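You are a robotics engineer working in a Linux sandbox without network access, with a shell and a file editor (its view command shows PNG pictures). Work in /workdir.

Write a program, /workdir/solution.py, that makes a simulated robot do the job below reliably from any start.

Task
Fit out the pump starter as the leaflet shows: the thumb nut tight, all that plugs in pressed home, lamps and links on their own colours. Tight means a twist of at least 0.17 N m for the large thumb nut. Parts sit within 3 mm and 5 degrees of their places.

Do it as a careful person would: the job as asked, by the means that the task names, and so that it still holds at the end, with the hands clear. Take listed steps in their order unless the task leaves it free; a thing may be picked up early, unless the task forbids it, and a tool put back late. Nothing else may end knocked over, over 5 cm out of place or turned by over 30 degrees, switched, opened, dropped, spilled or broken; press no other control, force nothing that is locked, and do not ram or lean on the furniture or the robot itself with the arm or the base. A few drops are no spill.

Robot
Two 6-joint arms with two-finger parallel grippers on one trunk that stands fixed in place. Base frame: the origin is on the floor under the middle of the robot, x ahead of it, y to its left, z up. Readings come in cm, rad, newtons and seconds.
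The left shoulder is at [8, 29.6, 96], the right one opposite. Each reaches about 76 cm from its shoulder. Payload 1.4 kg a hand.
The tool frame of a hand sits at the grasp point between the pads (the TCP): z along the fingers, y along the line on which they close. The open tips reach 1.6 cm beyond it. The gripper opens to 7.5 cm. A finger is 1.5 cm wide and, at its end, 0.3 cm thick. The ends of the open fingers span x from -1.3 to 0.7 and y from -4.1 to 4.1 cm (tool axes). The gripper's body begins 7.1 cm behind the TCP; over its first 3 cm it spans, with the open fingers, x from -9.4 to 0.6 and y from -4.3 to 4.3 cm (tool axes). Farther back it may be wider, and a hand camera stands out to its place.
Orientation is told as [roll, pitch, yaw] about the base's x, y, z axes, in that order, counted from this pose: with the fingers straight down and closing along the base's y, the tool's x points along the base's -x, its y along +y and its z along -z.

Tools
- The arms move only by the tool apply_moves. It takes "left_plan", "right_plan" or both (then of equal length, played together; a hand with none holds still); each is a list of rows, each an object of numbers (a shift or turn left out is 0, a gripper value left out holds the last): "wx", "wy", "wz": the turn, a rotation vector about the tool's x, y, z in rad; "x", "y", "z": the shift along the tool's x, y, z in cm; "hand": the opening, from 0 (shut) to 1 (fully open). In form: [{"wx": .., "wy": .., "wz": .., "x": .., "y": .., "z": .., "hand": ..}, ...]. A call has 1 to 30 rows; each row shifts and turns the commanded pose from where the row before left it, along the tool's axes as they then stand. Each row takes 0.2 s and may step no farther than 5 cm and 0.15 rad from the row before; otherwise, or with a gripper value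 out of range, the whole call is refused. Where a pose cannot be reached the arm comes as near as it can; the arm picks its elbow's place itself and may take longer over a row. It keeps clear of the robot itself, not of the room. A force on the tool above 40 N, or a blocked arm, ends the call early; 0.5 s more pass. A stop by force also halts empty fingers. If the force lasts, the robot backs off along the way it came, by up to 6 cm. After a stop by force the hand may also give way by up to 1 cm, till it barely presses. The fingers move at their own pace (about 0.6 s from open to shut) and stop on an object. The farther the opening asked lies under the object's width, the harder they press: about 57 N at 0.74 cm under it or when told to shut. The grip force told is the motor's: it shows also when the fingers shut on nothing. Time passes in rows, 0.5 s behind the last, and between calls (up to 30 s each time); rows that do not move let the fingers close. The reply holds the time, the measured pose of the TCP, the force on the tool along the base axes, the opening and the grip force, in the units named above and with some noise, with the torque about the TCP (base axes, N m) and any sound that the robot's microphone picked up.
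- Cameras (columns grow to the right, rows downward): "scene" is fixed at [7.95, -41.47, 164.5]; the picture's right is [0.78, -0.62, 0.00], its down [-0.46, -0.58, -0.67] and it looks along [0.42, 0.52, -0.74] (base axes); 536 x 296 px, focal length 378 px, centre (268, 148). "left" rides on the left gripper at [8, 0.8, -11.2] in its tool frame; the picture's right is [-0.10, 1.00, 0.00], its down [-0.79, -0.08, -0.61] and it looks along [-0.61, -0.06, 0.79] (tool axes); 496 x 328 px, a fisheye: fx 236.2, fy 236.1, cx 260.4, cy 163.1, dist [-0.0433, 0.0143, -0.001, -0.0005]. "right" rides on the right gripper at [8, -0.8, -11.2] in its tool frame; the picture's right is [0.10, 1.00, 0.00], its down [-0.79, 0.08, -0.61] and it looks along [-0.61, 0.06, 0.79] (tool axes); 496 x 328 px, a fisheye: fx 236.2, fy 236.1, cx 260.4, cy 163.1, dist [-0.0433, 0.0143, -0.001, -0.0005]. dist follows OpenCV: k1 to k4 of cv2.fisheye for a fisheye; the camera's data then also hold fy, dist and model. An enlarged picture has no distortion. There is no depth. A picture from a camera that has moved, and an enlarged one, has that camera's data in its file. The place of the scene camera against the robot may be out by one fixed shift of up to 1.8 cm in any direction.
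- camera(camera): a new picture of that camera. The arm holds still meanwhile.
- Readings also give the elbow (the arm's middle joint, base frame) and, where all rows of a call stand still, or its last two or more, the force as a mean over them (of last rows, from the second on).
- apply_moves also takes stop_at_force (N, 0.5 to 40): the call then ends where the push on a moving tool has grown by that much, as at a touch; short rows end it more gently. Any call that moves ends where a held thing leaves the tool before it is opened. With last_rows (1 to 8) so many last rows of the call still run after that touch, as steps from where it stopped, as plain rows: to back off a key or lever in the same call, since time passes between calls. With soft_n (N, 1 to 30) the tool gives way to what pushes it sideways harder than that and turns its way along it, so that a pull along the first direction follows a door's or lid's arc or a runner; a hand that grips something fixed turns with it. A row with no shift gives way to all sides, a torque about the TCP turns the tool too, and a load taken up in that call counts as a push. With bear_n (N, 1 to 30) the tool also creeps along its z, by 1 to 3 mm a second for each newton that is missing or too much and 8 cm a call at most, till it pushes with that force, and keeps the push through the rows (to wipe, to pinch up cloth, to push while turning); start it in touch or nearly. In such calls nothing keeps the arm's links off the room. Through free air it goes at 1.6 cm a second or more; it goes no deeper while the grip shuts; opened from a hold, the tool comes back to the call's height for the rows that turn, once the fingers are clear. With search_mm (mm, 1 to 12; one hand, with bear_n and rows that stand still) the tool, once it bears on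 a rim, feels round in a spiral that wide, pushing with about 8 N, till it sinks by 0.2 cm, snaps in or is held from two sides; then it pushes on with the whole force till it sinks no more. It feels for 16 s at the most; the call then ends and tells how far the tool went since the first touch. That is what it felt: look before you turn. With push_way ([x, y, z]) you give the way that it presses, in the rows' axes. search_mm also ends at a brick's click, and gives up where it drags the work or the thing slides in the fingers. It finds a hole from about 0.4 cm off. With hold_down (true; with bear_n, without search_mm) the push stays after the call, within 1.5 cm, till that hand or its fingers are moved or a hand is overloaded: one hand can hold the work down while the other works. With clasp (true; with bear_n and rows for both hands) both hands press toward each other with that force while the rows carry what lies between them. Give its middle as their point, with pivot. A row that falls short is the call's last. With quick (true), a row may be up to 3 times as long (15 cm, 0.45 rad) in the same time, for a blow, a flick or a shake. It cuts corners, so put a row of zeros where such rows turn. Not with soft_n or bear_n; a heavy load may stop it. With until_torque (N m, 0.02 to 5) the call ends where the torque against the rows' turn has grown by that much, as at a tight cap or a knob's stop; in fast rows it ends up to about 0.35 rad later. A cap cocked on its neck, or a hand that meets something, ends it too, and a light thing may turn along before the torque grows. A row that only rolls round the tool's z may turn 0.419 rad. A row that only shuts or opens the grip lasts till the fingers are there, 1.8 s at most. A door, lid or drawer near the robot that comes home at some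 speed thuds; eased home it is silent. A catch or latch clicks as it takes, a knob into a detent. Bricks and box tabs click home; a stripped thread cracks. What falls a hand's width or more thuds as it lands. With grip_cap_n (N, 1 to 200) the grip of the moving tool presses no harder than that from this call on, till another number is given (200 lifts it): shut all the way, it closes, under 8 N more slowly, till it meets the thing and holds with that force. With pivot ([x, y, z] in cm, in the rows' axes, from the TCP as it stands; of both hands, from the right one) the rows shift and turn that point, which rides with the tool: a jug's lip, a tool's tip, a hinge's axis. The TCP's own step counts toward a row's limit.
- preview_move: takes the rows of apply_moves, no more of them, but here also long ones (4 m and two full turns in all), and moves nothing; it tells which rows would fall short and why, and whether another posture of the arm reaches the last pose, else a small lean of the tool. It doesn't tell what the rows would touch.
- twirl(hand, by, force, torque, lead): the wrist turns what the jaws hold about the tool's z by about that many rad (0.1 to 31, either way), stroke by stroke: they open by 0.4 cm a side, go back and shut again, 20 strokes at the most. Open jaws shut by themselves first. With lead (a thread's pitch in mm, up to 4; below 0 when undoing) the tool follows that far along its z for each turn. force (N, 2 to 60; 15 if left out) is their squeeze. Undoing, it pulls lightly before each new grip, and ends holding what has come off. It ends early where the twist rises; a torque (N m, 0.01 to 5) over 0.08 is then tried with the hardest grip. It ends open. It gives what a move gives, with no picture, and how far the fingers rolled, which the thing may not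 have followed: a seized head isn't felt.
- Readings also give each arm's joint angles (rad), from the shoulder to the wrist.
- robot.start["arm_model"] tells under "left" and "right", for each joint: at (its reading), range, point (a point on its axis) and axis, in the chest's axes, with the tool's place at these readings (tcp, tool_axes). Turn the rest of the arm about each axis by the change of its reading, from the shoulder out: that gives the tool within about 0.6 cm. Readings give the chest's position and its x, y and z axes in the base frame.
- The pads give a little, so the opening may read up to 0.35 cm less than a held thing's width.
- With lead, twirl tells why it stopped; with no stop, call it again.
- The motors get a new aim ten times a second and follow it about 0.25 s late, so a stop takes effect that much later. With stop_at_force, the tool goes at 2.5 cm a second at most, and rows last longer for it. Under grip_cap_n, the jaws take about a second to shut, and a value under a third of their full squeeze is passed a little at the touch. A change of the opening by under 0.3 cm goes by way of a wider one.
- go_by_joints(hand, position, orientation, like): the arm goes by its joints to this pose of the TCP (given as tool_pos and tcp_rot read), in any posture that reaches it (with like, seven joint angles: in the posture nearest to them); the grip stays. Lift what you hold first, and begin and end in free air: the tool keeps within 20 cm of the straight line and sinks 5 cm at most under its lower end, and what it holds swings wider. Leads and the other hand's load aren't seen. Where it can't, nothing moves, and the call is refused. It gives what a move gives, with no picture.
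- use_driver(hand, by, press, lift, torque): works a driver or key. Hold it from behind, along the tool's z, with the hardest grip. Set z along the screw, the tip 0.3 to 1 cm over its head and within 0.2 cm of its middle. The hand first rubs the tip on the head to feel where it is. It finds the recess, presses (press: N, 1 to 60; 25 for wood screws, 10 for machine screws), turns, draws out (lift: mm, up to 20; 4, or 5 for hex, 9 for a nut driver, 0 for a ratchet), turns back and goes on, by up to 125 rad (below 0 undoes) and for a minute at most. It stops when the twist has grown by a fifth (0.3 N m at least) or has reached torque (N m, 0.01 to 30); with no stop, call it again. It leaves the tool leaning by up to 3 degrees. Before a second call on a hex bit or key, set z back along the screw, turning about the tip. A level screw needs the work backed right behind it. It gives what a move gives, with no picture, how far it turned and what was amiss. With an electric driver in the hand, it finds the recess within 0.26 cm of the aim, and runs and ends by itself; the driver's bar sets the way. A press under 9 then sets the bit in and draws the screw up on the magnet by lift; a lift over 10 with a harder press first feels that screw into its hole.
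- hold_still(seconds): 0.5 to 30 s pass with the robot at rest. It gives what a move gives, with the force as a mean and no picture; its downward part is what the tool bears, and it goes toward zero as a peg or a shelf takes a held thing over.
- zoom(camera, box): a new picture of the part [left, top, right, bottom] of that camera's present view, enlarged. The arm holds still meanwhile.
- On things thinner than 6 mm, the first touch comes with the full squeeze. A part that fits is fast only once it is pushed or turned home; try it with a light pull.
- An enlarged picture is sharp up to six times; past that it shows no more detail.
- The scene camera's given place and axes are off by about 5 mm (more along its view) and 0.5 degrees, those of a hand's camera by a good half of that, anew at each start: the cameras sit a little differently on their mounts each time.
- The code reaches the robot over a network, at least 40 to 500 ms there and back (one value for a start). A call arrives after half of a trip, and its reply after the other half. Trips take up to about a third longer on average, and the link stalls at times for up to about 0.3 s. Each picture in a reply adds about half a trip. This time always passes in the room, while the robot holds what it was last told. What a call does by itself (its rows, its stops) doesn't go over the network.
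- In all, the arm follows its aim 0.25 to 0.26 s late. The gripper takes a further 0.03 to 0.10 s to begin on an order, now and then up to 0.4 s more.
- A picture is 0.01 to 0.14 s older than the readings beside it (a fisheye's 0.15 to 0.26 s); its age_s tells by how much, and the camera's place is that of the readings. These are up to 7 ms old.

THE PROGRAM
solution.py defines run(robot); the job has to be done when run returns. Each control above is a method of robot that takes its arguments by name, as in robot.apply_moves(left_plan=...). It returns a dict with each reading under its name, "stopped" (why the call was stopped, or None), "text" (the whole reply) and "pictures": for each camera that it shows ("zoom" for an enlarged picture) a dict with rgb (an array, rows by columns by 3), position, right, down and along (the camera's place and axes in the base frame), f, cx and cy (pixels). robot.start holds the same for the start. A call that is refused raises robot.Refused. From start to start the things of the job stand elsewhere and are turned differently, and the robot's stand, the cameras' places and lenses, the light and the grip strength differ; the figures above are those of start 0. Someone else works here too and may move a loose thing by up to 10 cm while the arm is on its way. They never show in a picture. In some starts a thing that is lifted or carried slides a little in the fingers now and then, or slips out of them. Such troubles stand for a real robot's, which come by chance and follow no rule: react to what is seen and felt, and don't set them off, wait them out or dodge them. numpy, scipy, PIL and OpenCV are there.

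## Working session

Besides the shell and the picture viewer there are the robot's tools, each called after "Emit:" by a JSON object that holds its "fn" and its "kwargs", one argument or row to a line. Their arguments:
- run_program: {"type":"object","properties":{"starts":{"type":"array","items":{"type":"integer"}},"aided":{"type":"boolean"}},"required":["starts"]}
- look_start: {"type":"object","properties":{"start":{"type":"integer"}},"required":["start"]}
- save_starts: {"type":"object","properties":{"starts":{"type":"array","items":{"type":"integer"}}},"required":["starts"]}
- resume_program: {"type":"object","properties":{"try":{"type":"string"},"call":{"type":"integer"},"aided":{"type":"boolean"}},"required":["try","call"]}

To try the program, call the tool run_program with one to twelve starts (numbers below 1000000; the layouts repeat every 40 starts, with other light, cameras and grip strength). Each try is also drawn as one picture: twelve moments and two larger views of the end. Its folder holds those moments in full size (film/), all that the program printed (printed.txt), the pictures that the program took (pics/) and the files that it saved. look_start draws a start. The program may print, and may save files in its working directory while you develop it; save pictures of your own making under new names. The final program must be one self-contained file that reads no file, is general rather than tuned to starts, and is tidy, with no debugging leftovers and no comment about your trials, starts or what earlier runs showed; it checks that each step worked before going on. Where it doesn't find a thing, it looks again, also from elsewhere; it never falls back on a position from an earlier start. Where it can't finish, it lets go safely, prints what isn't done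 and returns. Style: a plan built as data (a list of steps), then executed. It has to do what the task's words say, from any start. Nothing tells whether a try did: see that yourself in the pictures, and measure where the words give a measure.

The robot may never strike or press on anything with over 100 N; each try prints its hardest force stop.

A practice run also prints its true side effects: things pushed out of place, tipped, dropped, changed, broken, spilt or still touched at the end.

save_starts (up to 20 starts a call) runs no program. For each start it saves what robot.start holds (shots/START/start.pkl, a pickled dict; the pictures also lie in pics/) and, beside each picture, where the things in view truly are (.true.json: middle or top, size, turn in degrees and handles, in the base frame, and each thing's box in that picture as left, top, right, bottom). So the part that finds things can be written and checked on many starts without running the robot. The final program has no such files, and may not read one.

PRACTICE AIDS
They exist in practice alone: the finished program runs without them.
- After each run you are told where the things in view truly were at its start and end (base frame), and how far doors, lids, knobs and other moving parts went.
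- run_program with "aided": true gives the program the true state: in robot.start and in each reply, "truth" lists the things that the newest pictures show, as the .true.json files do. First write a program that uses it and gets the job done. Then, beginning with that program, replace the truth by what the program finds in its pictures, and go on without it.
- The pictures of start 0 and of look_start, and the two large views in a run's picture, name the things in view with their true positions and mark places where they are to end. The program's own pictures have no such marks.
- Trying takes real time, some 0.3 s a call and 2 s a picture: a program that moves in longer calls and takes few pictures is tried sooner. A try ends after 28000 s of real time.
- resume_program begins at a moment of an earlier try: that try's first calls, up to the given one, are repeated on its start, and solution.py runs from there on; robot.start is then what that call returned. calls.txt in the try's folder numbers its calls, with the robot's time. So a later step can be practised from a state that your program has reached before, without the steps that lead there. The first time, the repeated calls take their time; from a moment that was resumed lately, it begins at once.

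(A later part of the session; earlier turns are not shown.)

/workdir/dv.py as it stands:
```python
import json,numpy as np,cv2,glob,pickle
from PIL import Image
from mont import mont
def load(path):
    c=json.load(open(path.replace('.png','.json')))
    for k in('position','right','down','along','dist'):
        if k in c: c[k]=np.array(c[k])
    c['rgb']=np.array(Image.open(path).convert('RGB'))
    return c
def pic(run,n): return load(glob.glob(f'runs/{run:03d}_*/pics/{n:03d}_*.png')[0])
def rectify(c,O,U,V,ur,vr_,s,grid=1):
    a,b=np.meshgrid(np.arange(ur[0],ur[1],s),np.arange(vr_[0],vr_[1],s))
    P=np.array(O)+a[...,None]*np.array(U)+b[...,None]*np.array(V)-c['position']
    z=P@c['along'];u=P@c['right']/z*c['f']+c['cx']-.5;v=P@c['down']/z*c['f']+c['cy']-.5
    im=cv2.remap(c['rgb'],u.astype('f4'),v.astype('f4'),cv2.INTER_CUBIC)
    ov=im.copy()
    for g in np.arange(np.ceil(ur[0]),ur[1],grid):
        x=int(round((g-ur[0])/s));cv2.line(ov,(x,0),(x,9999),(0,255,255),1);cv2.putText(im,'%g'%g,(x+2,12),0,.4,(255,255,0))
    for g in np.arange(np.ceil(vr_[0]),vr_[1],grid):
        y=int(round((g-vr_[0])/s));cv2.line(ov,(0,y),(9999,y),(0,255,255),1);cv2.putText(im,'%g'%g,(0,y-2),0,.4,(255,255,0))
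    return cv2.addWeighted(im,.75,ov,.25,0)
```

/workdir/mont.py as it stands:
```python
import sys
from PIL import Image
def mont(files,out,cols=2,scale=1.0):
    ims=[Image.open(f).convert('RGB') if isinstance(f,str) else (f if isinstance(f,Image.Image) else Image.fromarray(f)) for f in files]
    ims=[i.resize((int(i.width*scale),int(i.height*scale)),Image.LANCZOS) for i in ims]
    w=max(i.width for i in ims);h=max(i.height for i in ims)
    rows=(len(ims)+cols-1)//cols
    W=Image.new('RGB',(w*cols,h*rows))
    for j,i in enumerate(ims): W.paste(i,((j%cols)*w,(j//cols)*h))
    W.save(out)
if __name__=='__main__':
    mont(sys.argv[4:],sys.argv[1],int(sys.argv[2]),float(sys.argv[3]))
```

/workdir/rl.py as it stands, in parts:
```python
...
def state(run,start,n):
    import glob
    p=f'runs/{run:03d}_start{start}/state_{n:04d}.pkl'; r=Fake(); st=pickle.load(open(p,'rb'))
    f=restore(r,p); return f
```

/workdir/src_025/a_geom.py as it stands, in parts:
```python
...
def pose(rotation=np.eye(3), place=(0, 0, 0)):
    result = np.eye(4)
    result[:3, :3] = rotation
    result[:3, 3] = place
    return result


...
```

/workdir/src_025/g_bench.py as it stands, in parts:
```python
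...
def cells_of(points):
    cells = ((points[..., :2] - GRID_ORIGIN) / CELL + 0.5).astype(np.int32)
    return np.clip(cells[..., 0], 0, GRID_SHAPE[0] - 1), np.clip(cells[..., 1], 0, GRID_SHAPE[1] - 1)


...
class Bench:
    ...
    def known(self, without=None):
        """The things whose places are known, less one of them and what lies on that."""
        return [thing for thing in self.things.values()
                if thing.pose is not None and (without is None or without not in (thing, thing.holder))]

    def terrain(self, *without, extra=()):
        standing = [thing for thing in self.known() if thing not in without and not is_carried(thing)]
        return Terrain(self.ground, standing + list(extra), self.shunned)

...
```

```bash
cd /workdir; for s in 139 142; do echo == $s; W=150 ./L 25 $s 'taking|make way|TROUBLE|CHECK|STOPPED|first stroke|strokes' | awk '{k=$2$3$4; if(k!=p||$2!="STOPPED")print; p=k}' | head -75; done
```

```text
== 139
[30] taking run capacitor 7.228 left 14 1.0 [60.845 26.139 79.036 .053 2.618 -.014]
[35] taking run capacitor 7.225 left 5 1.0 [60.758 26.107 79.036 .056 2.617 -.015]
[55] CHECK held 55
[73] CHECK laid 73
[73] taking run capacitor 5.166 right 14 1.0 [46.163 8.971 78.868 -.363 2.07 .21]
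[78] taking run capacitor 4.492 right 15 1.0 [46.078 9.016 78.868 -.362 2.07 .209]
[97] CHECK held 97
[132] CHECK done 132
[132] taking start capacitor 1.604 left 1 1.0 [64.289 36.538 78.933 .392 2.242 -.183]
[137] taking start capacitor 1.605 left 1 1.0 [64.335 36.769 78.933 .387 2.242 -.18]
[158] CHECK held 158
[186] CHECK done 186
[186] taking strap rest 13.211 right 54 1.0 [64.778 -9.335 76.161 .352 2.51 -.111]
[191] taking strap rest 13.26 right 54 1.0 [64.881 -9.139 76.161 .334 2.512 -.105]
[208] CHECK held 208
[236] CHECK done 236
[236] taking strap 8.238 left 10 1.0 [43.431 10.806 76.55 -1.642 2.323 -.515]
[241] taking strap 8.262 left 10 1.0 [43.699 10.693 76.55 -1.642 2.323 -.515]
[272] CHECK held 272
[299] CHECK done 299
[299] taking strap rest 2.991 right 17 1.0 [41.693 11.861 76.161 .416 2.501 -.131]
[304] taking strap rest 2.944 right 17 1.0 [41.534 11.807 76.161 .427 2.5 -.134]
[330] CHECK held 330
[362] CHECK done 362
[362] taking thumb nut 2.91 left 1 1.0 [57.93 -8.328 75.578 1.004 2.175 -.416]
[367] taking thumb nut 2.872 left 1 1.0 [57.79 -8.335 75.578 1.005 2.175 -.416]
[385] CHECK held 385
[388] first stroke 2.166 10
[388] TROUBLE thumb nut the arm has no way there
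[388] CHECK trouble 388
[392] first stroke 3.217 10
[392] TROUBLE thumb nut the arm has no way there
[392] CHECK trouble 392
[396] first stroke 4.232 10
[396] TROUBLE thumb nut the arm has no way there
[396] CHECK trouble 396
[417] taking thumb nut 3.499 right 1 1.0 [41.528 9.723 76.157 -2.959 .359 .197]
[421] taking thumb nut 3.529 right 1 1.0 [41.727 9.795 76.157 -2.959 .361 .197]
[426] TROUBLE thumb nut it is not where it was
[426] CHECK trouble 426
[428] taking thumb nut 3.502 left 48 1.0 [41.555 10.022 76.032 .243 3.103 -.018]
[433] taking thumb nut 3.497 left 48 1.0 [41.281 10.069 76.031 -.244 -3.074 .007]
[454] CHECK held 454
[477] CHECK laid 477
[477] taking thumb nut 1.717 left 1 1.0 [42.924 9.948 76.17 -1.021 2.829 .087]
[481] taking thumb nut 1.715 left 1 1.0 [42.807 9.731 76.17 -1.024 2.828 .087]
[501] CHECK held 501
[524] CHECK laid 524
[524] taking thumb nut 1.977 left 1 1.0 [42.253 8.832 75.978 1.204 -2.552 .227]
[528] taking thumb nut 1.97 left 1 1.0 [42.274 9.123 75.936 1.187 -2.469 .277]
[536] TROUBLE thumb nut it is not where it was
[536] CHECK trouble 536
[538] taking thumb nut 3.564 left 48 1.0 [41.941 8.773 75.904 2.813 1.377 .008]
[543] taking thumb nut 3.565 left 48 1.0 [42.171 8.809 75.904 2.811 1.38 .008]
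[560] CHECK held 560
[583] CHECK laid 583
[583] taking thumb nut 1.968 left 1 1.0 [46.061 13.551 75.936 -2.612 -1.236 -.572]
[588] taking thumb nut 1.973 left 1 1.0 [46.253 13.821 75.936 -2.615 -1.232 -.573]
[613] CHECK held 613
[617] first stroke 2.672 10
[765] STOPPED stopped in row 2 (left hand): the force on the tool passed its limit at 40 N (the readings are from after the stop); the commanded pose 
[874] TROUBLE thumb nut it does not go into its place
[874] CHECK trouble 874
[894] taking thumb nut 4.203 left 48 1.0 [42.321 9.884 75.578 -.29 2.342 .12]
[899] taking thumb nut 4.206 left 48 1.0 [42.261 9.893 75.578 -.29 2.341 .12]
[916] CHECK held 916
[919] first stroke 5.085 10
[955] CHECK threaded 955
[955] strokes left 10 [-1.184 . 1.481 . 1.92 .]
[1186] CHECK done 1186
[1186] taking first fuse carrier 2.85 left 1 1.0 [48.047 30.151 77.983 .27 2.256 -.126]
[1190] taking first fuse carrier 2.844 left 1 1.0 [48.124 30.303 77.983 .264 2.257 -.123]
[1211] CHECK held 1211
[1241] STOPPED stopped in row 4 (left hand): the arm was blocked; the commanded pose is now the measured one
[1252] CHECK done 1252
== 142
[30] taking run capacitor 6.366 left 24 1.0 [57.013 19.852 80.858 -.318 1.988 .203]
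[35] taking run capacitor 5.576 left 24 1.0 [56.634 20.101 80.294 -.332 2.074 .192]
[54] CHECK held 54
[94] CHECK done 94
[94] taking start capacitor 1.505 left 1 1.0 [68.508 34.169 80.389 -.492 2.314 .204]
[98] taking start capacitor 1.502 left 1 1.0 [68.644 34.112 80.389 -.49 2.314 .203]
[125] CHECK held 125
[149] CHECK done 149
[149] taking strap rest 7.639 right 54 1.0 [62.256 -20.659 77.546 .166 2.351 -.069]
[154] taking strap rest 7.668 right 54 1.0 [62.383 -20.941 77.546 .159 2.352 -.066]
[183] CHECK held 183
[208] CHECK done 208
[208] taking strap 5.343 left 14 1.0 [38.925 9.628 77.93 -1.684 2.447 -.504]
[213] taking strap 5.251 left 14 1.0 [38.463 9.228 77.93 -1.712 2.423 -.5]
[231] CHECK held 231
[264] CHECK done 264
[264] taking strap rest 1.254 right 17 1.0 [36.075 10.335 77.44 .396 2.329 -.164]
[269] taking strap rest 1.295 right 17 1.0 [36.319 10.525 77.44 .402 2.328 -.167]
[288] CHECK held 288
[315] CHECK done 315
[315] taking thumb nut 3.122 left 1 1.0 [54.498 -7.747 77.079 1.683 1.915 -.612]
[321] taking thumb nut 3.072 left 1 1.0 [54.374 -7.812 77.079 1.682 1.915 -.612]
[337] CHECK held 337
[340] first stroke 1.327 10
[346] STOPPED stopped in row 3 (left hand): the force on the tool passed its limit at 40 N (the readings are from after the stop); the commanded pose 
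[549] TROUBLE thumb nut it does not go into its place
[549] CHECK trouble 549
[552] STOPPED stopped in row 6 (left hand): the force on the tool passed its limit at 40 N (the readings are from after the stop); the commanded pose 
[555] first stroke 2.92 10
[555] TROUBLE thumb nut the arm has no way there
[555] CHECK trouble 555
[559] first stroke 5.027 7
[582] CHECK threaded 582
[582] strokes left 10 [-.965 . 1.86 . 2.269 .]
[837] STOPPED stopped in row 6 (left hand): the held thing left the tool; the commanded pose is now the measured one
[850] CHECK done 850
[850] taking first fuse carrier 2.193 left 1 1.0 [53.278 27.561 79.484 .188 2.35 -.078]
[854] taking first fuse carrier 2.194 left 1 1.0 [53.247 27.684 79.484 .191 2.35 -.079]
[871] CHECK held 871
[903] STOPPED stopped in row 4 (left hand): the arm was blocked; the commanded pose is now the measured one
[912] CHECK done 912
[912] taking second fuse carrier 2.953 left 1 1.0 [54.02 33.32 79.409 .184 2.263 -.086]
[916] taking second fuse carrier 2.956 left 1 1.0 [53.97 33.416 79.409 .189 2.263 -.088]
[933] CHECK held 933
[963] STOPPED stopped in row 4 (left hand): the arm was blocked; the commanded pose is now the measured one
[974] CHECK done 974
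[974] taking first relay .539 left 1 1.0 [45.889 29.156 79.335 .217 2.61 -.058]
[978] taking first relay .538 left 1 1.0 [45.906 28.886 79.335 .214 2.61 -.057]
[995] CHECK held 995
[1023] STOPPED stopped in row 3 (left hand): the arm was blocked; the commanded pose is now the measured one
[1033] CHECK done 1033
[1033] taking second relay .392 left 1 1.0 [46.785 34.22 79.362 .239 2.696 -.053]
[1037] taking second relay .391 left 1 1.0 [46.806 34.617 79.362 .222 2.697 -.049]
[1053] CHECK held 1053
[1088] CHECK done 1088
[1088] taking green lamp .87 left 1 1.0 [44.083 -.829 78.859 .417 2.501 -.131]
[1092] taking green lamp .87 left 1 1.0 [44.287 -.774 78.859 1.451 2.154 -.458]
[1113] CHECK held 1113
[1153] CHECK done 1153
[1153] taking yellow lamp .727 left 1 1.0 [44.118 -10.222 78.859 1.052 2.339 -.332]
[1157] taking yellow lamp .726 left 1 1.0 [44.388 -9.76 78.859 1.054 2.338 -.332]
[1178] CHECK held 1178
[1204] CHECK done 1204
[1204] taking red lamp .575 left 1 1.0 [44.408 -5.355 78.902 1.092 2.414 -.293]
[1208] taking red lamp .574 left 1 1.0 [44.316 -5.3 78.902 1.084 2.417 -.29]
[1227] CHECK held 1227
[1266] CHECK done 1266
[1266] taking blue link 1.42 left 1 1.0 [38.047 -6.126 78.591 -.039 2.705 .009]
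[1270] taking blue link 1.42 left 1 1.0 [37.98 -5.894 78.591 -.044 2.705 .01]
[1290] CHECK held 1290
[1329] CHECK done 1329
[1329] taking yellow link .651 left 1 1.0 [38.347 -1.017 78.752 1.944 2.009 -.431]
[1333] taking yellow link .653 left 1 1.0 [38.244 -1.148 78.752 1.953 2.002 -.433]
[1352] CHECK held 1352
[1418] CHECK done 1418
```

```bash
cd /workdir; W=210 ./L 25 142 '.' | awk -F'[][]' '$2>=337 && $2<=385' | cut -c1-230 | head -60
```

```text
[337] grip thumb nut .89 187 False [-.088 -.011 -.052 .004 -.005 -.003]
[337] CHECK held 337
[337] placing 0 .79 1
[337] path left 3 .96
[340] track left board .83 368 [.051 .194 -.003 -. . .01]
[340] grip thumb nut .96 73 False [.002 -. .005 -. .001 -.]
[340] first stroke 1.327 10
[340] path left 1 .67
[345] track left board .83 352 [.849 -.857 .406 . .002 -.004]
[345] grip thumb nut .91 69 False [-.005 . .002 -. -. .]
[346] STOPPED stopped in row 3 (left hand): the force on the tool passed its limit at 40 N (the readings are from after the stop); the commanded pose is now the measured one
[346] SAID ['left hand out of reach, approached as far as the arm can: row 2 (row 2: the arm is stretched; short by .5 cm and .0 rad)', 'stopped in row 3 (left hand): the force on the tool passed its limit at 4
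[349] track left board .88 387 [-.106 .394 -.005 .003 .004 .007]
[350] grip thumb nut .79 163 True [-.108 -.042 -.061 .029 -.1 -.028]
[351] STOPPED stopped in row 3 (left hand): the force on the tool passed its limit at 40 N (the readings are from after the stop); the commanded pose is now the measured one
[351] SAID ['left hand out of reach, approached as far as the arm can: row 2 (row 2: the arm is stretched; short by .8 cm and .017 rad)', 'stopped in row 3 (left hand): the force on the tool passed its limit at
[351] lined up [-5.357 2.676 -4.983 .119 .12 -.006]
[359] lowered [-3.137 1.416 .901 .047 -.012 -.002]
[360] STOPPED stopped in row 3 (left hand): the force on the tool passed its limit at 40 N (the readings are from after the stop); the commanded pose is now the measured one
[360] SAID ["left hand out of reach, approached as far as the arm can: row 2 (row 2: the arm can't take that pose from this posture; short by .5 cm and .017 rad)", 'stopped in row 3 (left hand): the force on th
[360] press 1.5 [-4.961 2.181 -2.544 .092 .094 -.008] [-2.1 2.1 -1.8] [-.02, .09, .02]
[363] track left board .93 445 [.354 -.125 .053 .004 . .003]
[363] grip thumb nut .91 68 False [-.004 -.009 .014 .001 .002 -.001]
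[363] at [-5.803 2.629 -3.359 .102 .117 -.01] False
[364] STOPPED stopped in row 2 (left hand): the force on the tool passed its limit at 40 N (the readings are from after the stop); the commanded pose is now the measured one
[364] SAID ['stopped in row 2 (left hand): the force on the tool passed its limit at 40 N (the readings are from after the stop); the commanded pose is now the measured one']
[366] STOPPED stopped in row 9 (left hand): the force on the tool passed its limit at 40 N (the readings are from after the stop); the commanded pose is now the measured one
[366] SAID ['stopped in row 9 (left hand): the force on the tool passed its limit at 40 N (the readings are from after the stop); the commanded pose is now the measured one']
[367] STOPPED stopped in row 3 (left hand): the force on the tool passed its limit at 40 N (the readings are from after the stop); the commanded pose is now the measured one
[367] SAID ["left hand out of reach, approached as far as the arm can: row 3 (row 3: the arm can't take that pose from this posture; short by .7 cm and .017 rad)", 'stopped in row 3 (left hand): the force on th
[370] track left board .98 277 [-.226 .048 -.202 .004 -. -.003]
[371] grip thumb nut .81 168 False [-.021 -.01 .024 .002 -.003 -.003]
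[372] STOPPED stopped in row 4 (left hand): the force on the tool passed its limit at 40 N (the readings are from after the stop); the commanded pose is now the measured one
[372] SAID ["left hand out of reach, approached as far as the arm can: row 3 (row 3: the arm can't take that pose from this posture; short by .7 cm and .017 rad)", 'stopped in row 4 (left hand): the force on th
[372] lined up [-9.714 4.648 -4.756 .183 .282 -.017]
[380] lowered [-9.018 4.188 -2.525 .156 .241 -.015]
[381] STOPPED stopped in row 3 (left hand): the force on the tool passed its limit at 40 N (the readings are from after the stop); the commanded pose is now the measured one
[381] SAID ["left hand out of reach, approached as far as the arm can: row 3 (row 3: the arm can't take that pose from this posture; short by 1.2 cm and .035 rad)", 'stopped in row 3 (left hand): the force on t
[381] press 1.5 [-9.992 4.866 -5.294 .19 .296 -.012] [-.6 .2 -1.2] [.05, .01, -.03]
[384] track left board 1.0 213 [.268 -.116 . .003 -.002 -.]
[384] grip thumb nut .91 70 False [-.017 -.001 -.004 . -.001 -.]
[384] at [-10.28 5.183 -5.872 .198 .309 -.012] False
```

```bash
cd /workdir; cat src/e_arm.py; cat rl.py t2.py
```

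```text
# ---------------------------------------------------------------- the arms

def read_pose(reply, side):
    return pose(Rotation.from_euler("xyz", reply[side + "_tcp_rot"]).as_matrix() @ FINGERS_DOWN,
                reply[side + "_tool_pos"])


def camera_pose(data):
    return pose(square_axes([data["right"], data["down"], data["along"]]), data["position"])


class Arm:
    """The joints of one arm in closed form: a swivel, three parallel hinges, a wrist hinge and a roll."""
    STIFFNESS = np.array([8000, 8000, 8000, 1000, 1000, 1000])

    def __init__(self, start, side):
        model = start["arm_model"][side]
        chest = pose(square_axes(start["chest axes"]), start["chest position"])
        joints = [k for k, (low, high) in enumerate(model["range"]) if high > low]
        self.ranges = np.array(model["range"])[joints]
        points = carry(chest, model["point"])[joints]
        axes = unit(np.array(model["axis"])[joints] @ chest[:3, :3].T)
        tool = chest @ pose(square_axes(model["tool_axes"]), model["tcp"])
        wrist = points[5] + axes[5] * ((points[4] - points[5]) @ axes[5])
        self.wrist = carry(inv(tool), wrist)
        self.base = np.r_[points[0, :2], points[1, 2]]
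        self.lengths = norm(np.diff([self.base, *points[1:4], wrist], axis=0), axis=1)
        angles, own_axes = self.chain(tool[None])[:2]
        self.reference, self.signs = angles[0], np.sign(dot(own_axes[0], axes))
        self.readings = np.array(model["at"])[joints]

    def chain(self, tools):
        """For a stack of tool poses: the joints' angles, axes and points, and the reach left over."""
        offset, upper, lower, link = self.lengths
        across, along = tools[:, :3, 0], tools[:, :3, 2]
        wrist = tools[:, :3, :3] @ self.wrist + tools[:, :3, 3]
        out = unit((wrist - self.base) * [1, 1, 0])
        normal = np.cross(UP, out)
        last = unit(along - dot(along, normal)[:, None] * normal)
        shoulder, hinge, hinge_axis = self.base + offset * out, wrist - link * last, np.cross(normal, last)
        span = norm(hinge - shoulder, axis=1)
        rise = np.arctan2((hinge - shoulder)[:, 2], dot(hinge - shoulder, out))
        bends = [np.arccos(np.clip((a * a + span ** 2 - b * b) / (2 * a * span), -1, 1))
                 for a, b in ((upper, lower), (lower, upper))]
        elbow = shoulder + upper * (np.cos(rise + bends[0])[:, None] * out + np.sin(rise + bends[0])[:, None] * UP)
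        angles = [np.arctan2(out[:, 1], out[:, 0]), -rise - bends[0], bends[0] + bends[1],
                  rise - bends[1] - np.arctan2(last[:, 2], dot(last, out)),
                  np.arctan2(-dot(along, normal), dot(along, last)),
                  np.arctan2(dot(np.cross(hinge_axis, across), along), dot(hinge_axis, across))]
        axes = [UP + 0 * out, normal, normal, normal, hinge_axis, along]
        points = [self.base + 0 * out, shoulder, elbow, hinge, wrist, wrist]
        return np.stack(angles, 1), np.stack(axes, 1), np.stack(points, 1), upper + lower - span

    def slack(self, tools):
        """How much reach (cm) and how much turn of the most strained joint (rad) each pose leaves."""
        angles, _, _, reach = self.chain(tools)
        readings = self.readings + self.signs * wrap(angles - self.reference)
        return reach, np.minimum(readings - self.ranges[:, 0], self.ranges[:, 1] - readings).min(1)

    def jacobians(self, tools):
        angles, axes, points, _ = self.chain(tools)
        return np.concatenate([np.cross(axes, tools[:, None, :3, 3] - points), axes], 2).transpose(0, 2, 1), angles

    def bent(self, tool, changes):
        """The tool's pose once each joint has turned on by so much."""
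        _, axes, points, _ = self.chain(tool[None])
        for rotation, point in zip(turn(axes[0] * changes[:, None])[::-1], points[0, ::-1]):
            tool = pose(rotation, point - rotation @ point) @ tool
        return tool

    def give(self, tool, point, force, torque=(0, 0, 0)):
        """How far each soft joint must be aimed ahead to push with a force (N) at a point, and a torque (N cm)."""
        wrench = np.r_[force, np.cross(point - tool[:3, 3], force) + torque]
        return self.jacobians(tool[None])[0][0].T @ wrench / self.STIFFNESS


class PoseErrors:
    """Learns from sightings where the tool truly is for each reading: a Gaussian process over the joints."""
    SMOOTH = np.diag([0.13] * 3 + [0.003] * 3) ** 2
    RECENT = np.diag([0.05] * 3 + [0.002] * 3) ** 2
    NOISE = np.diag([0.01] * 3 + [0.0005] * 3) ** 2

    def __init__(self, arm):
        self.arm, self.sightings = arm, []
        self.pivot = arm.base * [1, 0, 1] + 30 * AHEAD

    def features(self, tools):
        jacobians, angles = self.arm.jacobians(tools)
        rigid = np.zeros((len(tools), 6, 12))
        rigid[:, :3, :3] = 0.15 * tools[:, :3, :3]
        rigid[:, 3:, 3:6] = 0.003 * tools[:, :3, :3]
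        rigid[:, :3, 6:9] = np.eye(3)
        rigid[:, :3, 9:] = np.cross(np.eye(3), tools[:, None, :3, 3] - self.pivot).transpose(0, 2, 1)
        rigid[:, 3:, 9:] = np.eye(3)
        rigid[:, :, 9:] *= [0.003, 0.003, 0.05]
        shapes = [0.021 + 0 * angles, 0.0033 * np.sin(angles), 0.0033 * np.cos(angles)]
        return np.concatenate([rigid] + [jacobians * shape[:, None] for shape in shapes], 2), angles

    def likeness(self, angles):
        return np.exp(-((angles[:, None] - self.angles) ** 2).sum(2))

    def learn(self, read, true, doubt):
        """Takes in one sighting; `doubt` is the covariance of the true pose in its own frame."""
        lever = adjoint(pose(true[:3, :3]))
        error, doubt = difference(read, true), lever @ doubt @ lever.T + self.NOISE
        if self.sightings and self.sightings[-1][0] is read:
            _, earlier, earlier_doubt = self.sightings.pop()
            gain = earlier_doubt @ inv(earlier_doubt + doubt)
            error, doubt = earlier + gain @ (error - earlier), gain @ doubt
        self.sightings.append((read, error, doubt))
        reads, errors, doubts = map(np.array, zip(*self.sightings))
        features, self.angles = self.features(reads)
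        features, order = features.reshape(6 * len(reads), -1), np.arange(len(reads))
        recency = 0.6 ** np.abs(order[:, None] - order)
        kernel = features @ features.T + np.kron(self.likeness(self.angles), self.SMOOTH) + np.kron(recency, self.RECENT)
        for k, noise in enumerate(doubts):
            kernel[6 * k:6 * k + 6, 6 * k:6 * k + 6] += noise
        weights = np.linalg.solve(kernel, errors.ravel())
        self.linear = features.T @ weights
        self.local = weights.reshape(-1, 6) @ self.SMOOTH
        self.latest = recency[-1] @ weights.reshape(-1, 6) @ self.RECENT

    def errors(self, reads):
        if not self.sightings:
            return np.zeros((len(reads), 6))
        features, angles = self.features(reads)
        return features @ self.linear + self.likeness(angles) @ self.local + self.latest

    def true(self, read):
        return offset_by(read, self.errors(read[None])[0])

    def reads(self, tools, rounds=3):
        """The readings at which the tool truly has each of these poses."""
        reads = tools
        for _ in range(rounds):
            reads = offset_by(tools, -self.errors(reads))
        return reads


from V import *
def zooms(run,start):
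    """call number -> picture data"""
    d=f'runs/{run:03d}_start{start}'; log=pickle.load(open(d+'/log.pkl','rb'))
    calls=[k for k,l in enumerate(log) if l[0]=='zoom']; files=sorted(glob.glob(d+'/pics/*_zoom.png'),key=lambda f:int(f.split('/')[-1].split('_')[0]))
    return dict(zip(calls,files)),log
class Fake: Refused=KeyError
def state(run,start,n):
    import glob
    p=f'runs/{run:03d}_start{start}/state_{n:04d}.pkl'; r=Fake(); st=pickle.load(open(p,'rb'))
    f=restore(r,p); return f
from rl import *
import re
def cases(run,starts,pat):
    for s in starts:
        for l in open(f'runs/{run:03d}_start{s}/lines.txt'):
            m=re.match(r'\[(\d+) \d+s\] '+pat,l)
            if m: yield s,int(m[1]),l
def pic_at(run,s,n,h):
    z,log=zooms(run,s); d=dict(log[n][2]['pictures']['zoom']); d['rgb']=np.ascontiguousarray(cv2.imread(z[n])[...,::-1]); return Picture(d,h.gain)
def crop(pc,im,T,body,size=220,m=1.0):
    px=pc.pixels(carry(T,np.concatenate([s.points for s in body.solids]))); c=(px.min(0)+px.max(0))/2; r=np.ptp(px,axis=0).max()/2*1.25*m
    return cv2.warpAffine(im,np.array([[size/2/r,0,size/2-c[0]*size/2/r],[0,size/2/r,size/2-c[1]*size/2/r]]),(size,size),flags=cv2.INTER_CUBIC)
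def sheet(ims,cols,path='v/a.png'):
    ims=ims+[0*ims[0]]*(-len(ims)%cols); cv2.imwrite(path,np.vstack([np.hstack(ims[k:k+cols]) for k in range(0,len(ims),cols)])[...,::-1])
if __name__=='__main__':
  ims=[]
  for name in ('start','run'):
    for s,n,l in cases(20,(40,41,42,43,45,46,48),f'confirm {name} cap'):
        f=state(20,s,n); h=f.hands['left']; p=f.things[name+' capacitor']; pc=pic_at(20,s,n,h); T=inv(h.camera)@p.pose
        ims.append(crop(pc,overlay(pc,[(p.body,T)],f.surroundings(h,p)) if s in(45,43) else pc.rgb,T,p.body,300)); print(s,l.strip()[:90])
  sheet(ims,4)

class HS:
    def __init__(s,d): s.__dict__.update(d); s.camera=s.pose@s.mount
    gripper_view=Hand.gripper_view
_cache={}
def scene(run,s,n):
    """(fitter-like, hand, picture) as they stood after picture n was used"""
    if (run,s) not in _cache: _cache[run,s]=(pickle.load(open(f'runs/{run:03d}_start{s}/snaps.pkl','rb')),*zooms(run,s))
    S,z,log=_cache[run,s]; k=n
    while k not in S: k+=1
    st=S[k]; f=Fitter.__new__(Fitter); f.things=make_kit(); f.board=f.things['board']; f.hands={k:HS(d) for k,d in st['hands'].items()}
    for k,(h,l,db,home) in st['things'].items():
        t=f.things[k]; t.holder=None if h is None else f.hands.get(h) or f.things[h]; t.local=l; t.doubt=db; t.home=home
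    h=f.hands[log[n][1]['camera']]; d=dict(log[n][2]['pictures']['zoom']); d['rgb']=np.ascontiguousarray(cv2.imread(z[n])[...,::-1])
    return f,h,Picture(d,h.gain)
```

```bash
cd /workdir; export OMP_NUM_THREADS=1; cat V.py | head -20; W=200 ./L 25 124 '.' | awk -F'[][]' '$2>=333 && $2<=345' | cut -c1-230 | head -30; cat > t20.py <<'E'
from rl import *
import sys
def terrain_png(f,part,path,tools=()):
    t=f.terrain(part); h=t.layers[...,0]-f.level
    im=cv2.applyColorMap(np.clip(h*25,0,255).astype(np.uint8),cv2.COLORMAP_JET)
    c=cells_of(part.pose[:3,3]); cv2.circle(im,(int(c[1]),int(c[0])),6,(255,255,255),1)
    im=im[100:400,100:550][::-1,::-1]; cv2.imwrite(path,cv2.resize(im,None,fx=2,fy=2,interpolation=cv2.INTER_NEAREST))
if __name__=='__main__':
    f=state(25,124,337); nut=f.things['thumb nut']; print(nut.pose.round(2), nut.holder, f.level); terrain_png(f,nut,'v/a.png')
    for n in f.known(): print(n.name,n.pose[:3,3].round(1))
E
python t20.py
```

```text
import glob as _g
for _f in sorted(_g.glob('/workdir/src/[a-y]_*.py')): exec(compile(open(_f).read(),_f,'exec'))
exec(open('/workdir/devpre.py').read()); ECHO=True
from dv import *
[333] track right strap rest .95 95 [.013 -.022 .191 -.006 -.013 -.005]
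[333] CHECK done 333
[333] taking thumb nut 4.761 right 31 1.0 [57.752 -7.914 76.101 -1.429 1.978 .592]
[333] path right 1 .4
[337] track right board .9 211 [-.144 -.017 .024 .007 . .005]
[337] track right fuse block .84 57 [-.145 -.012 .088 .008 .003 .006]
[337] track right thumb nut .35 14 [-.75 1.364 1.033 -.008 -.004 .001]
[337] track right thumb nut .69 27 [-.734 2.286 1.653 -.001 -.001 -.]
[337] 
[337] TROUBLE thumb nut no grasp leads to its place
[337] CHECK trouble 337
[339] 
[339] TROUBLE thumb nut no grasp leads to its place
[339] CHECK trouble 339
[343] 
[343] TROUBLE thumb nut no grasp leads to its place
[343] CHECK trouble 343
[[ 0.79  0.62  0.   57.31]
 [-0.62  0.79  0.   -4.81]
 [ 0.    0.    1.   74.16]
 [ 0.    0.    0.    1.  ]] None 74.15971661109758
board [60.4  6.4 74.2]
fuse block [44.9 19.6 74.2]
lamp block [43.5 -3.7 74.2]
strap rest [ 65.  -17.3  74.2]
start capacitor [65.5 13.9 75.3]
run capacitor [65.1  7.5 75.3]
strap [65.3 10.7 81.9]
thumb nut [57.3 -4.8 74.2]
first fuse carrier [48.8 17.3 75.6]
second fuse carrier [48.1 22.9 75.6]
first relay [41.  16.3 75.6]
second relay [40.3 21.9 75.6]
green lamp [44.7  1.5 75.6]
yellow lamp [47.9 -6.7 75.6]
red lamp [46.3 -2.6 75.6]
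blue link [40.7 -4.8 75.6]
yellow link [39.  -0.5 75.6]
red link [42.4 -9.1 75.6]
```

```bash
cd /workdir; ls runs/025_start124/ | grep -E "fit_03[3-6].*nut"; W=200 ./L 25 124 'nut' | awk -F'[][]' '$2>=337' | grep -v TROUBLE | head; python mont.py v/a.png 2 1.0 $(ls runs/025_start124/fit_03[3-6]*nut* | head -2); cat src/d_vision.py
```

```text
fit_0337_thumb_nut.jpg
[337] track right thumb nut .35 14 [-.75 1.364 1.033 -.008 -.004 .001]
[337] track right thumb nut .69 27 [-.734 2.286 1.653 -.001 -.001 -.]
# ---------------------------------------------------------------- pictures and model fitting

def colour_features(rgb):
    logs = np.log(np.asarray(rgb, np.float32) + 10)
    return np.stack([logs[..., 0] - logs[..., 1], logs[..., 2] - logs[..., 1], logs.mean(-1)], -1)


def colour_table():
    """For each of 64^3 colours, the probability of each material."""
    levels = np.arange(64) * 4 + 1.5
    features = colour_features(np.stack(np.meshgrid(levels, levels, levels, indexing="ij"), -1).reshape(-1, 3))
    table = np.full((len(features), len(MATERIALS)), 1e-5, np.float32)
    for material, shades in SHADES.items():
        for share, *numbers in shades:
            whiten = np.zeros((3, 3), np.float32)
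            whiten[np.triu_indices(3)] = numbers[3:]
            distance = (((features - np.float32(numbers[:3])) @ whiten) ** 2).sum(1)
            table[:, material] += share * whiten.diagonal().prod() * (1 + distance / 8) ** -5.5
    table[-1, GLARE] = 1e6
    return table / table.sum(1, keepdims=True)


class Picture:
    """An undistorted picture, with blurred copies of its colours and of its material maps."""
    WAYS = 6
    table, least_tint = None, 0.1

    def __init__(self, data, gain=1.0):
        if Picture.table is None:
            Picture.table = colour_table()
        self.rgb, self.f = data["rgb"], data["f"]
        self.centre = np.array([data["cx"], data["cy"]]) - 0.5
        self.size = np.array(self.rgb.shape[1::-1])
        self.smooth = cv2.GaussianBlur(self.rgb.astype(np.float32), (0, 0), 0.8)
        self.set_gain(gain)

    def set_gain(self, gain):
        level = np.clip(self.smooth * gain / 4, 0, 63).astype(np.int32)
        self.index = level[..., 0] * 4096 + level[..., 1] * 64 + level[..., 2]
        self.index[self.smooth[..., :2].min(2) > 246] = len(Picture.table) - 1
        self.maps = {}

    def material(self, colour, blur=0.0):
        if (colour, blur) not in self.maps:
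            self.maps[colour, blur] = (cv2.GaussianBlur(self.material(colour), (0, 0), blur) if blur else
                                       Picture.table[:, LOOK_ALIKE.get(colour, [colour])].sum(1)[self.index])
        return self.maps[colour, blur]

    def edge_map(self, way, reach):
        """How clear an edge, lying across one of the WAYS, comes within so many pixels of each place."""
        if "edges" not in self.maps:
            shade = np.sqrt(self.smooth + 10)
            slopes = np.stack([cv2.Sobel(shade, -1, *order, scale=0.25) for order in ((1, 0), (0, 1))], -1)
            angles = np.arange(self.WAYS) * math.pi / self.WAYS
            across = norm(slopes @ np.float32([np.cos(angles), np.sin(angles)]), axis=2)
            self.maps["edges"] = across / (across + 0.6) * (across / (across.max(2, keepdims=True) + 1e-6)) ** 4
        grown = cv2.dilate(np.ascontiguousarray(self.maps["edges"][..., way]), np.ones((reach + 1, reach + 1)))
        return cv2.GaussianBlur(grown, (0, 0), reach / 2)

    def pixels(self, points):
        return self.f * points[..., :2] / np.maximum(points[..., 2:], 0.1) + self.centre

    def shows(self, pixels, border=2):
        return ((pixels > border) & (pixels < self.size - 1 - border)).all(-1)


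def sample(image, pixels):
    """The image's values at a grid of places; OpenCV takes only so many rows of them at a time."""
    return np.concatenate([cv2.remap(image, np.ascontiguousarray(pixels[first:first + 30000], np.float32), None,
                                     cv2.INTER_LINEAR, borderMode=cv2.BORDER_REPLICATE)
                           for first in range(0, len(pixels), 30000)])


def pixels_of(picture, frames, points):
    """Where the points show for each of a stack of poses in the camera frame."""
    seen = np.float32(frames[:, :3]).reshape(-1, 4) @ np.float32(np.c_[points, np.ones(len(points))].T)
    x, y, z = seen.reshape(len(frames), 3, -1).transpose(1, 0, 2)
    scale = picture.f / np.maximum(z, 0.1)
    return np.dstack([x * scale + float(picture.centre[0]), y * scale + float(picture.centre[1])])


Edges = namedtuple("Edges", "points outward colours glossy")


def spread(starts, ends, spacing):
    """Evenly spaced places along a chain of segments: the segment and the fraction of each."""
    lengths = norm(ends - starts, axis=1)
    total = np.r_[0, np.cumsum(lengths)]
    count = max(int(total[-1] / spacing), 6)
    places = (np.arange(count) + 0.5) * total[-1] / count
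    index = np.searchsorted(total, places) - 1
    return index, (places - total[index]) / lengths[index]


def edge_points(piece, eye, pairs, fractions):
    """Points on the edges of a solid or a mark, and the way that leads outward across the line of sight."""
    starts, ends = piece.points[pairs[:, 0]], piece.points[pairs[:, 1]]
    points = starts + fractions[:, None] * (ends - starts)
    outward = unit(np.cross(ends - starts, points - eye))
    outward *= np.sign((outward * (points - piece.points.mean(0))).sum(1) + 1e-9)[:, None]
    return points + getattr(piece, "bevel", 0.0) * outward, outward


def body_edges(body, eye, spacing, around=(), in_view=None):
    """Samples of the body's edges that show from the eye, `spacing` rad apart, all in the body's frame."""
    found = [np.zeros((0, 9))]
    for piece in list(body.solids) + list(body.marks):
        solid, middle = isinstance(piece, Solid), piece.points.mean(0)
        if solid:
            pairs = piece.outline(eye) if piece.outlined else []
        else:
            index = np.arange(len(piece.points))
            pairs = np.stack([index, np.roll(index, -1)], 1) if unit(eye - middle) @ piece.facing > 0.15 else []
        if len(pairs):
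            index, fractions = spread(*piece.points[pairs.T], spacing * norm(middle - eye))
            labels = np.tile([piece.colour, id(piece) if solid else 0], (len(index), 1))
            glossy = piece.glossy[pairs[index]].all(1) if solid else np.zeros(len(index))
            found.append(np.c_[np.hstack(edge_points(piece, eye, pairs[index], fractions)), labels, glossy])
    rows = np.concatenate(found)
    if in_view is not None:
        rows = rows[in_view(rows[:, :3])]
    points, outward, colours, owners = rows[:, :3], rows[:, 3:6], rows[:, 6].astype(int), rows[:, 7].astype(np.int64)
    own = [(body, np.eye(4))]
    distance, rays = norm(points - eye, axis=1), unit(points - eye)
    keep = first_hits(own, eye, rays, -0.03, owners)[0] > distance - 0.12
    keep &= first_hits(around, eye, rays, 0.06)[0] > distance - 0.6
    behind = first_hits(own + list(around), eye, unit(points + 0.08 * outward - eye), 0.0, owners)[1]
    keep &= (behind != colours) | (colours < 0) | (owners == 0)
    return Edges(points[keep], outward[keep], colours[keep], rows[keep, 8] > 0)


def visible_edges(picture, body, cam_body, others, spacing=7.0):
    def in_view(points):
        seen = carry(cam_body, points)
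        return picture.shows(picture.pixels(seen), 4) & (seen[:, 2] > 2)

    body_cam = inv(cam_body)
    around = [(other, body_cam @ frame) for other, frame in others]
    edges = body_edges(body, body_cam[:3, 3], spacing / picture.f, around, in_view)
    return edges._replace(colours=np.where(edges.glossy, SHINY, edges.colours))


def project_edges(picture, edges, cam_body):
    points = carry(cam_body, edges.points)
    pixels = picture.pixels(points)
    outward = edges.outward @ cam_body[:3, :3].T
    return points, pixels, unit(outward[:, :2])


def find_edges(picture, pixels, normals, colours, stride, reach=6):
    """Looks across each predicted edge; returns the distance to the real one in pixels, and a weight."""
    steps = np.arange(-reach - 2, reach + 3) * stride
    lines = pixels[:, None] + steps[None, :, None] * normals[:, None]
    inside = np.full(lines.shape[:2], 0.5, np.float32)
    for colour in np.unique(colours[colours >= 0]):
        inside[colours == colour] = sample(picture.material(colour, 0.5 * stride), lines[colours == colour])
    inside[~picture.shows(lines, 0)] = np.nan
    drop = np.nan_to_num(np.clip(inside[:, :-4] - inside[:, 4:], 0, 1))
    if stride > 1.5:
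        strength = np.nan_to_num(np.clip(inside[:, 1:-3] - inside[:, 3:-1], 0, 1))
        score = strength
    else:
        sideways = normals[:, None, ::-1] * [1.5, -1.5]
        shade = np.sqrt(sum(sample(picture.smooth, lines + k * sideways) for k in (-1, 0, 1)) / 3 + 10)
        strength = norm(shade[:, 3:-1] - shade[:, 1:-3], axis=2)
        score = strength / (strength + 0.6) * np.where(colours[:, None] < 0, 0.7, 0.25 + 0.75 * drop)
    peaks = (strength[:, 1:-1] >= strength[:, :-2]) & (strength[:, 1:-1] > strength[:, 2:])
    rating = score[:, 1:-1] * peaks * np.exp(-0.5 * (np.arange(1 - reach, reach) / (0.6 * reach)) ** 2)
    best, rows = rating.argmax(1) + 1, np.arange(len(pixels))
    before, here, after = (strength[rows, best + k] for k in (-1, 0, 1))
    fine = np.clip(0.5 * (before - after) / np.minimum(before - 2 * here + after, -1e-6), -0.5, 0.5)
    return (best - reach + fine) * stride, score[rows, best] * peaks[rows, best - 1]


def pixel_slopes(picture, edges, cam_body):
    """How a small nudge of the body, in its own frame, moves each edge along its normal in the picture."""
    points, _, normals = project_edges(picture, edges, cam_body)
    slope = np.c_[normals, -(normals * points[:, :2]).sum(1) / points[:, 2]] * picture.f / points[:, 2:]
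    slope = slope @ cam_body[:3, :3]
    return np.c_[slope, np.cross(edges.points, slope)]


def colour_along(picture, pixels, colours, blur=0.0):
    """The probability of each sample's own material; the last axis of pixels but one runs over the samples."""
    result = np.ones(pixels.shape[:-1], np.float32)
    for colour in np.unique(colours[colours >= 0]):
        result[:, colours == colour] = sample(picture.material(colour, blur), pixels[:, colours == colour])
    return result


Fit = namedtuple("Fit", "pose quality count doubt")
COARSE, FINE = (8, 4, 2, 1, 1), (3, 1, 1)


def fit_pose(picture, body, guess, doubt, others=(), strides=COARSE, start=None):
    """Refines the body's pose in the camera frame; `doubt` is the guess's covariance in the body's frame."""
    current, prior = guess if start is None else start, inv(doubt)
    for stride in strides:
        edges = visible_edges(picture, body, current, others)
        if not len(edges.points):
            return Fit(guess, 0.0, 0, doubt)
        _, pixels, normals = project_edges(picture, edges, current)
        slopes = pixel_slopes(picture, edges, current)
        misses, weights = find_edges(picture, pixels, normals, edges.colours, stride)
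        step, strayed = np.zeros(6), six_of(inv(guess) @ current)
        for scale in np.array([3, 2, 1.4, 1, 0.8, 0.8]) * stride:
            trust = weights / (1 + ((misses - slopes @ step) / scale) ** 2) ** 2 / (1.5 * stride) ** 2
            information = slopes.T @ (slopes * trust[:, None]) + prior
            step = np.linalg.solve(information, slopes.T @ (trust * misses) - prior @ strayed)
        current = current @ nudge(step)
    tints = colour_along(picture, (pixels - 3 * normals)[None], edges.colours)[0]
    agree = (np.abs(misses - slopes @ step) < 1.8) & (weights > 0.1) & (tints >= picture.least_tint)
    return Fit(current, agree.mean(), int(agree.sum()), inv(information))


def scatter_fit(picture, body, guess, doubt, others):
    """Tries thousands of poses spread as the doubt allows, and refines those whose edges match best."""
    edges = visible_edges(picture, body, guess, others)
    if len(edges.points) < 6:
        return Fit(guess, 0.0, 0, doubt)
    edges = Edges(*(field[::len(field) // 90 + 1] for field in edges))
    _, _, normals = project_edges(picture, edges, guess)
    directions = np.round(np.arctan2(normals[:, 1], normals[:, 0]) * Picture.WAYS / math.pi).astype(int) % Picture.WAYS
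    root, random = np.linalg.cholesky(doubt), np.random.default_rng(0)
    chosen = np.zeros((1, 6))
    for width, reach in ((1.3, 6), (0.4, 4), (0.15, 2)):
        draws = np.repeat(chosen, 4000 // len(chosen), 0)
        draws += width * random.standard_normal(draws.shape)
        frames = guess @ offset_by(np.tile(np.eye(4), (len(draws), 1, 1)), draws @ root.T)
        pixels = pixels_of(picture, frames, edges.points)
        match = np.empty(pixels.shape[:2], np.float32)
        for way in np.unique(directions):
            match[:, directions == way] = sample(picture.edge_map(way, reach), pixels[:, directions == way])
        match *= 0.4 + 0.6 * colour_along(picture, pixels - (reach + 1) * np.float32(normals), edges.colours, 1.5)
        order = np.argsort(0.004 * (draws ** 2).sum(1) - match.mean(1))[:200]
        distinct = []
        for index in order:
            if len(distinct) < 20 and all(np.abs(pixels[index] - pixels[other]).max() > 1.5 * reach for other in distinct):
                distinct.append(index)
        chosen = draws[distinct]
    fits = [fit_pose(picture, body, guess, doubt, others, (1, 1), start) for start in frames[distinct[:3]]]
    return max(fits, key=lambda fit: fit.quality)


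def fit_surely(picture, body, guess, doubt, others, strides=COARSE):
    """The plain fit if that is good, else the better of it and a scattered search."""
    fit = fit_pose(picture, body, guess, doubt, others, strides)
    if fit.quality > 0.78:
        return fit
    other = scatter_fit(picture, body, guess, doubt, others)
    return other if other.quality > fit.quality + 0.02 else fit


def fit_warily(picture, body, guess, doubt, wider, others, strides=COARSE):
    """Fits under ever wider doubts, a wider fit counting only if clearly better; also tells whether one did.

    `wider` lists each further doubt with the quality that makes it needless and the gain that it must bring.
    """
    best = first = fit_surely(picture, body, guess, doubt, others, strides)
    for more, enough, gain in wider:
        if best.quality < enough:
            fit = fit_surely(picture, body, guess, doubt + more, others)
            if fit.quality > max(best.quality + gain, 0.55) and fit.count > max(best.count, 17):
                best = fit
    return best, best is not first


def covered(picture, scene, margin):
    """A map of the pixels that the bodies, given in the camera frame, take up."""
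    grid = np.stack(np.meshgrid(*(np.arange(1.5, size, 4) for size in picture.size)), -1)
    rays = unit(np.dstack([(grid - picture.centre) / picture.f, np.ones(grid.shape[:2])]))
    hit = np.isfinite(first_hits(scene, np.zeros(3), rays.reshape(-1, 3), margin)[0])
    return cv2.resize(hit.reshape(grid.shape[:2]).astype(np.float32), tuple(picture.size.tolist()))


def colours_of(body):
    return {piece.colour for piece in [*body.solids, *body.marks] if piece.colour >= 0}


def radius_of(body):
    return max(norm(solid.points[:, :2], axis=1).max() for solid in body.solids)


def polar_places(closest, farthest, step):
    """Frames spread over a ring about the origin, each with its x pointing outward."""
    ranges = np.arange(closest, farthest, step)
    turns = [np.arange(-math.pi, math.pi, step / r) for r in ranges]
    ranges, turns = np.repeat(ranges, [len(t) for t in turns]), np.concatenate(turns)
    frames = np.tile(np.eye(4), (len(turns), 1, 1))
    frames[:, :3, :3] = turn(turns[:, None] * UP)
    frames[:, :3, 3] = ranges[:, None] * frames[:, :3, 0]
    return frames


def search_ground(picture, camera, body, rests, heights, hidden, known, count=4):
    """The poses on the ground at which the body's coloured outline best matches the picture, with their scores.

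    `heights` gives the ground's height at places.  `hidden` maps the pixels that tell nothing, `known` those
    that show other things.
    """
    radius, cam_room = radius_of(body), inv(camera)
    step, inset = 0.35 + radius / 20, 0.3 + radius / 35
    clear = cv2.copyMakeBorder(1 - hidden[1:-1, 1:-1], 1, 1, 1, 1, cv2.BORDER_CONSTANT, value=0)
    tinted = sum(picture.material(colour) for colour in colours_of(body))
    tinted = cv2.dilate(tinted * clear, np.ones((5, 5))) * clear
    floor = np.maximum(picture.material(TABLE, 1.0), known)
    middle = carry(rests[0], np.mean([solid.centre for solid in body.solids], 0))
    found = []
    for closest, farthest in ((1, 14), (14, 25), (25, 40), (40, 60), (60, 80)):
        frames = upright(*camera[:2, 3]) @ polar_places(closest, farthest, step)
        frames[:, 2, 3] = heights(frames[:, :3, 3])
        eye = np.array([-(closest + farthest) / 2, 0, camera[2, 3] - np.median(frames[:, 2, 3])])
        frames = frames[sample(tinted, pixels_of(picture, cam_room @ frames, [middle * UP]))[:, 0] > 0.4]
        blur = round(0.4 * step * picture.f / norm(eye), 1)
        for rest in rests if len(frames) else ():
            edges = body_edges(body, carry(inv(rest), eye), (0.25 + radius / 6) / norm(eye))
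            chosen = np.flatnonzero(edges.colours >= 0)
            if not len(chosen):
                continue
            points, outward, shades, _ = (field[chosen[::len(chosen) // 60 + 1]] for field in edges)
            points, outward = carry(rest, points), outward @ rest[:3, :3].T
            inner, outer = (pixels_of(picture, cam_room @ frames, points + side * outward) for side in (-inset, inset))
            contrast = colour_along(picture, inner, shades, blur)
            contrast -= colour_along(picture, outer, shades, blur) * sample(clear, outer)
            lowest = np.argsort(points[:, 2] + 0.3 * points[:, 0])[:len(points) // 4 + 1]
            apron = sample(floor, pixels_of(picture, cam_room @ frames, points[lowest] + (inset + 0.6) * outward[lowest]))
            scores = (contrast * sample(clear, inner)).mean(1) + 0.3 * apron.mean(1)
            found += [(scores[k], frames[k] @ rest) for k in np.argsort(-scores)[:25]]
    best = []
    for score, frame in sorted(found, key=lambda item: -item[0])[:300]:
        changes = (difference(frame, other) for _, other in best)
        if len(best) < count and all(norm(c[:3]) > 1.5 or len(rests) > 1 and norm(c[3:]) > 0.5 for c in changes):
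            best.append((score, frame))
    return best
```

View /workdir/v/a.png

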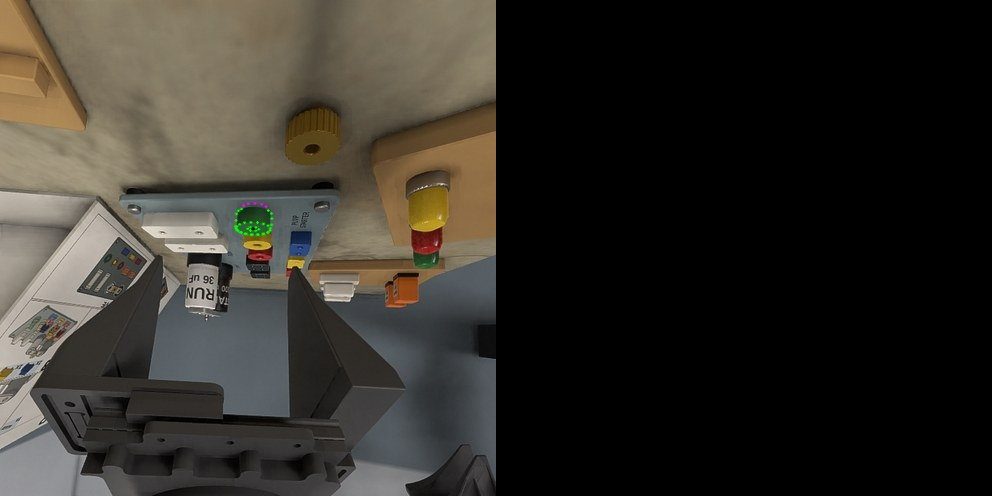

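```bash
cd /workdir; W=200 ./L 25 139 '.' | awk -F'[][]' '$2>=613 && $2<=700' | cut -c1-170 | head -70; ls runs/025_start139/ | grep -E "fit_06[1-5]"
```

```text
[613] grip thumb nut .39 41 False [-.185 -.055 -.292 .002 .03 -.002]
[613] CHECK held 613
[613] placing 0 1.785 1
[613] path left 3 .95
[616] track left board .85 293 [.061 .266 -.013 . -.005 -.004]
[617] grip thumb nut .38 41 False [.024 -.059 -.493 .002 .13 -.001]
[617] first stroke 2.672 10
[617] path left 1 .17
[620] track left board .79 188 [.052 -.061 -.009 -.001 -.003 -.002]
[621] grip thumb nut .4 40 False [-.194 -.074 -.273 .002 .024 -.]
[625] track left board .81 190 [-.013 -.015 -.017 -.003 -.002 -.001]
[626] grip thumb nut .39 41 False [-.158 -.085 -.326 .005 .041 -.006]
[629] lined up [.081 .019 1.223 .001 -.001 .001]
[631] lowered [.148 .039 .842 .005 .002 -.001]
[632] press 1.5 [.163 .026 .834 .003 -.002 .001] [2.5 -1.6 2.5] [-.01, .05, -.03]
[633] press 3 [.158 .012 .765 .002 -.004 -.] [-1.5 1.3 3.3] [.0, -.03, -.01]
[634] press 5 [.164 -.021 .64 . .001 -.003] [-3.1 2.2 4.9] [.02, -.05, .0]
[637] track left board .83 220 [.065 .012 -.026 -.003 . .005]
[638] grip thumb nut .34 34 False [-.031 -.086 -.217 .003 .044 -.003]
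[638] at [.284 .065 .879 .001 -.005 .003] False
[646] track left board .81 196 [.025 -.01 .111 -.003 -.001 .]
[647] grip thumb nut .42 46 False [-.036 -.072 -.442 .003 .115 -.001]
[659] lined up [-.051 -.007 1.213 .003 .005 -.001]
[662] lowered [.019 .038 .784 .004 .004 .001]
[663] press 1.5 [.051 .054 .744 .001 .001 .003] [-5.2 2.6 1.6] [.01, -.03, -.03]
[664] press 3 [.001 -.109 .706 .002 -. -.001] [-1.5 1.3 4.4] [.03, .03, -.05]
[665] press 5 [.016 -.063 .652 -.002 .002 -.] [-2.6 1.5 4.9] [.06, -.1, .01]
[668] track left board .84 219 [-.115 -.14 -.035 -.002 .003 -.003]
[669] grip thumb nut .45 45 False [-.081 -.076 -.413 .004 .131 -.003]
[669] at [-.041 -.127 1.135 -.074 .105 .002] False
[681] track left board .85 191 [.077 -.233 -. -.003 -.002 .01]
[682] grip thumb nut .36 38 False [.048 .005 -.03 -. .021 .]
[686] lined up [.047 -.002 1.107 -.001 -.002 .002]
[689] lowered [.253 -.029 .99 -. -.013 .014]
[690] press 1.5 [.243 -.057 1.03 .002 -.011 .013] [1.4 . 1.] [.09, .02, -.02]
[691] press 3 [.234 -.038 .941 . -.013 .012] [1.4 .4 2.4] [.0, -.04, -.03]
[692] press 5 [.2 -.072 .873 -.003 -.016 .008] [6. -1.1 4.] [.05, -.06, -.01]
[695] track left board .87 223 [-.159 -.085 .002 -.001 .001 -.005]
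[696] grip thumb nut .58 45 True [-.106 -.047 -.089 .006 .342 -.002]
[696] at [.096 .102 .979 -.191 .267 .01] False
fit_0613_grip.jpg
fit_0616_board.jpg
fit_0617_grip.jpg
fit_0620_board.jpg
fit_0621_grip.jpg
fit_0625_board.jpg
fit_0626_grip.jpg
fit_0637_board.jpg
fit_0638_grip.jpg
fit_0646_board.jpg
fit_0647_grip.jpg
```

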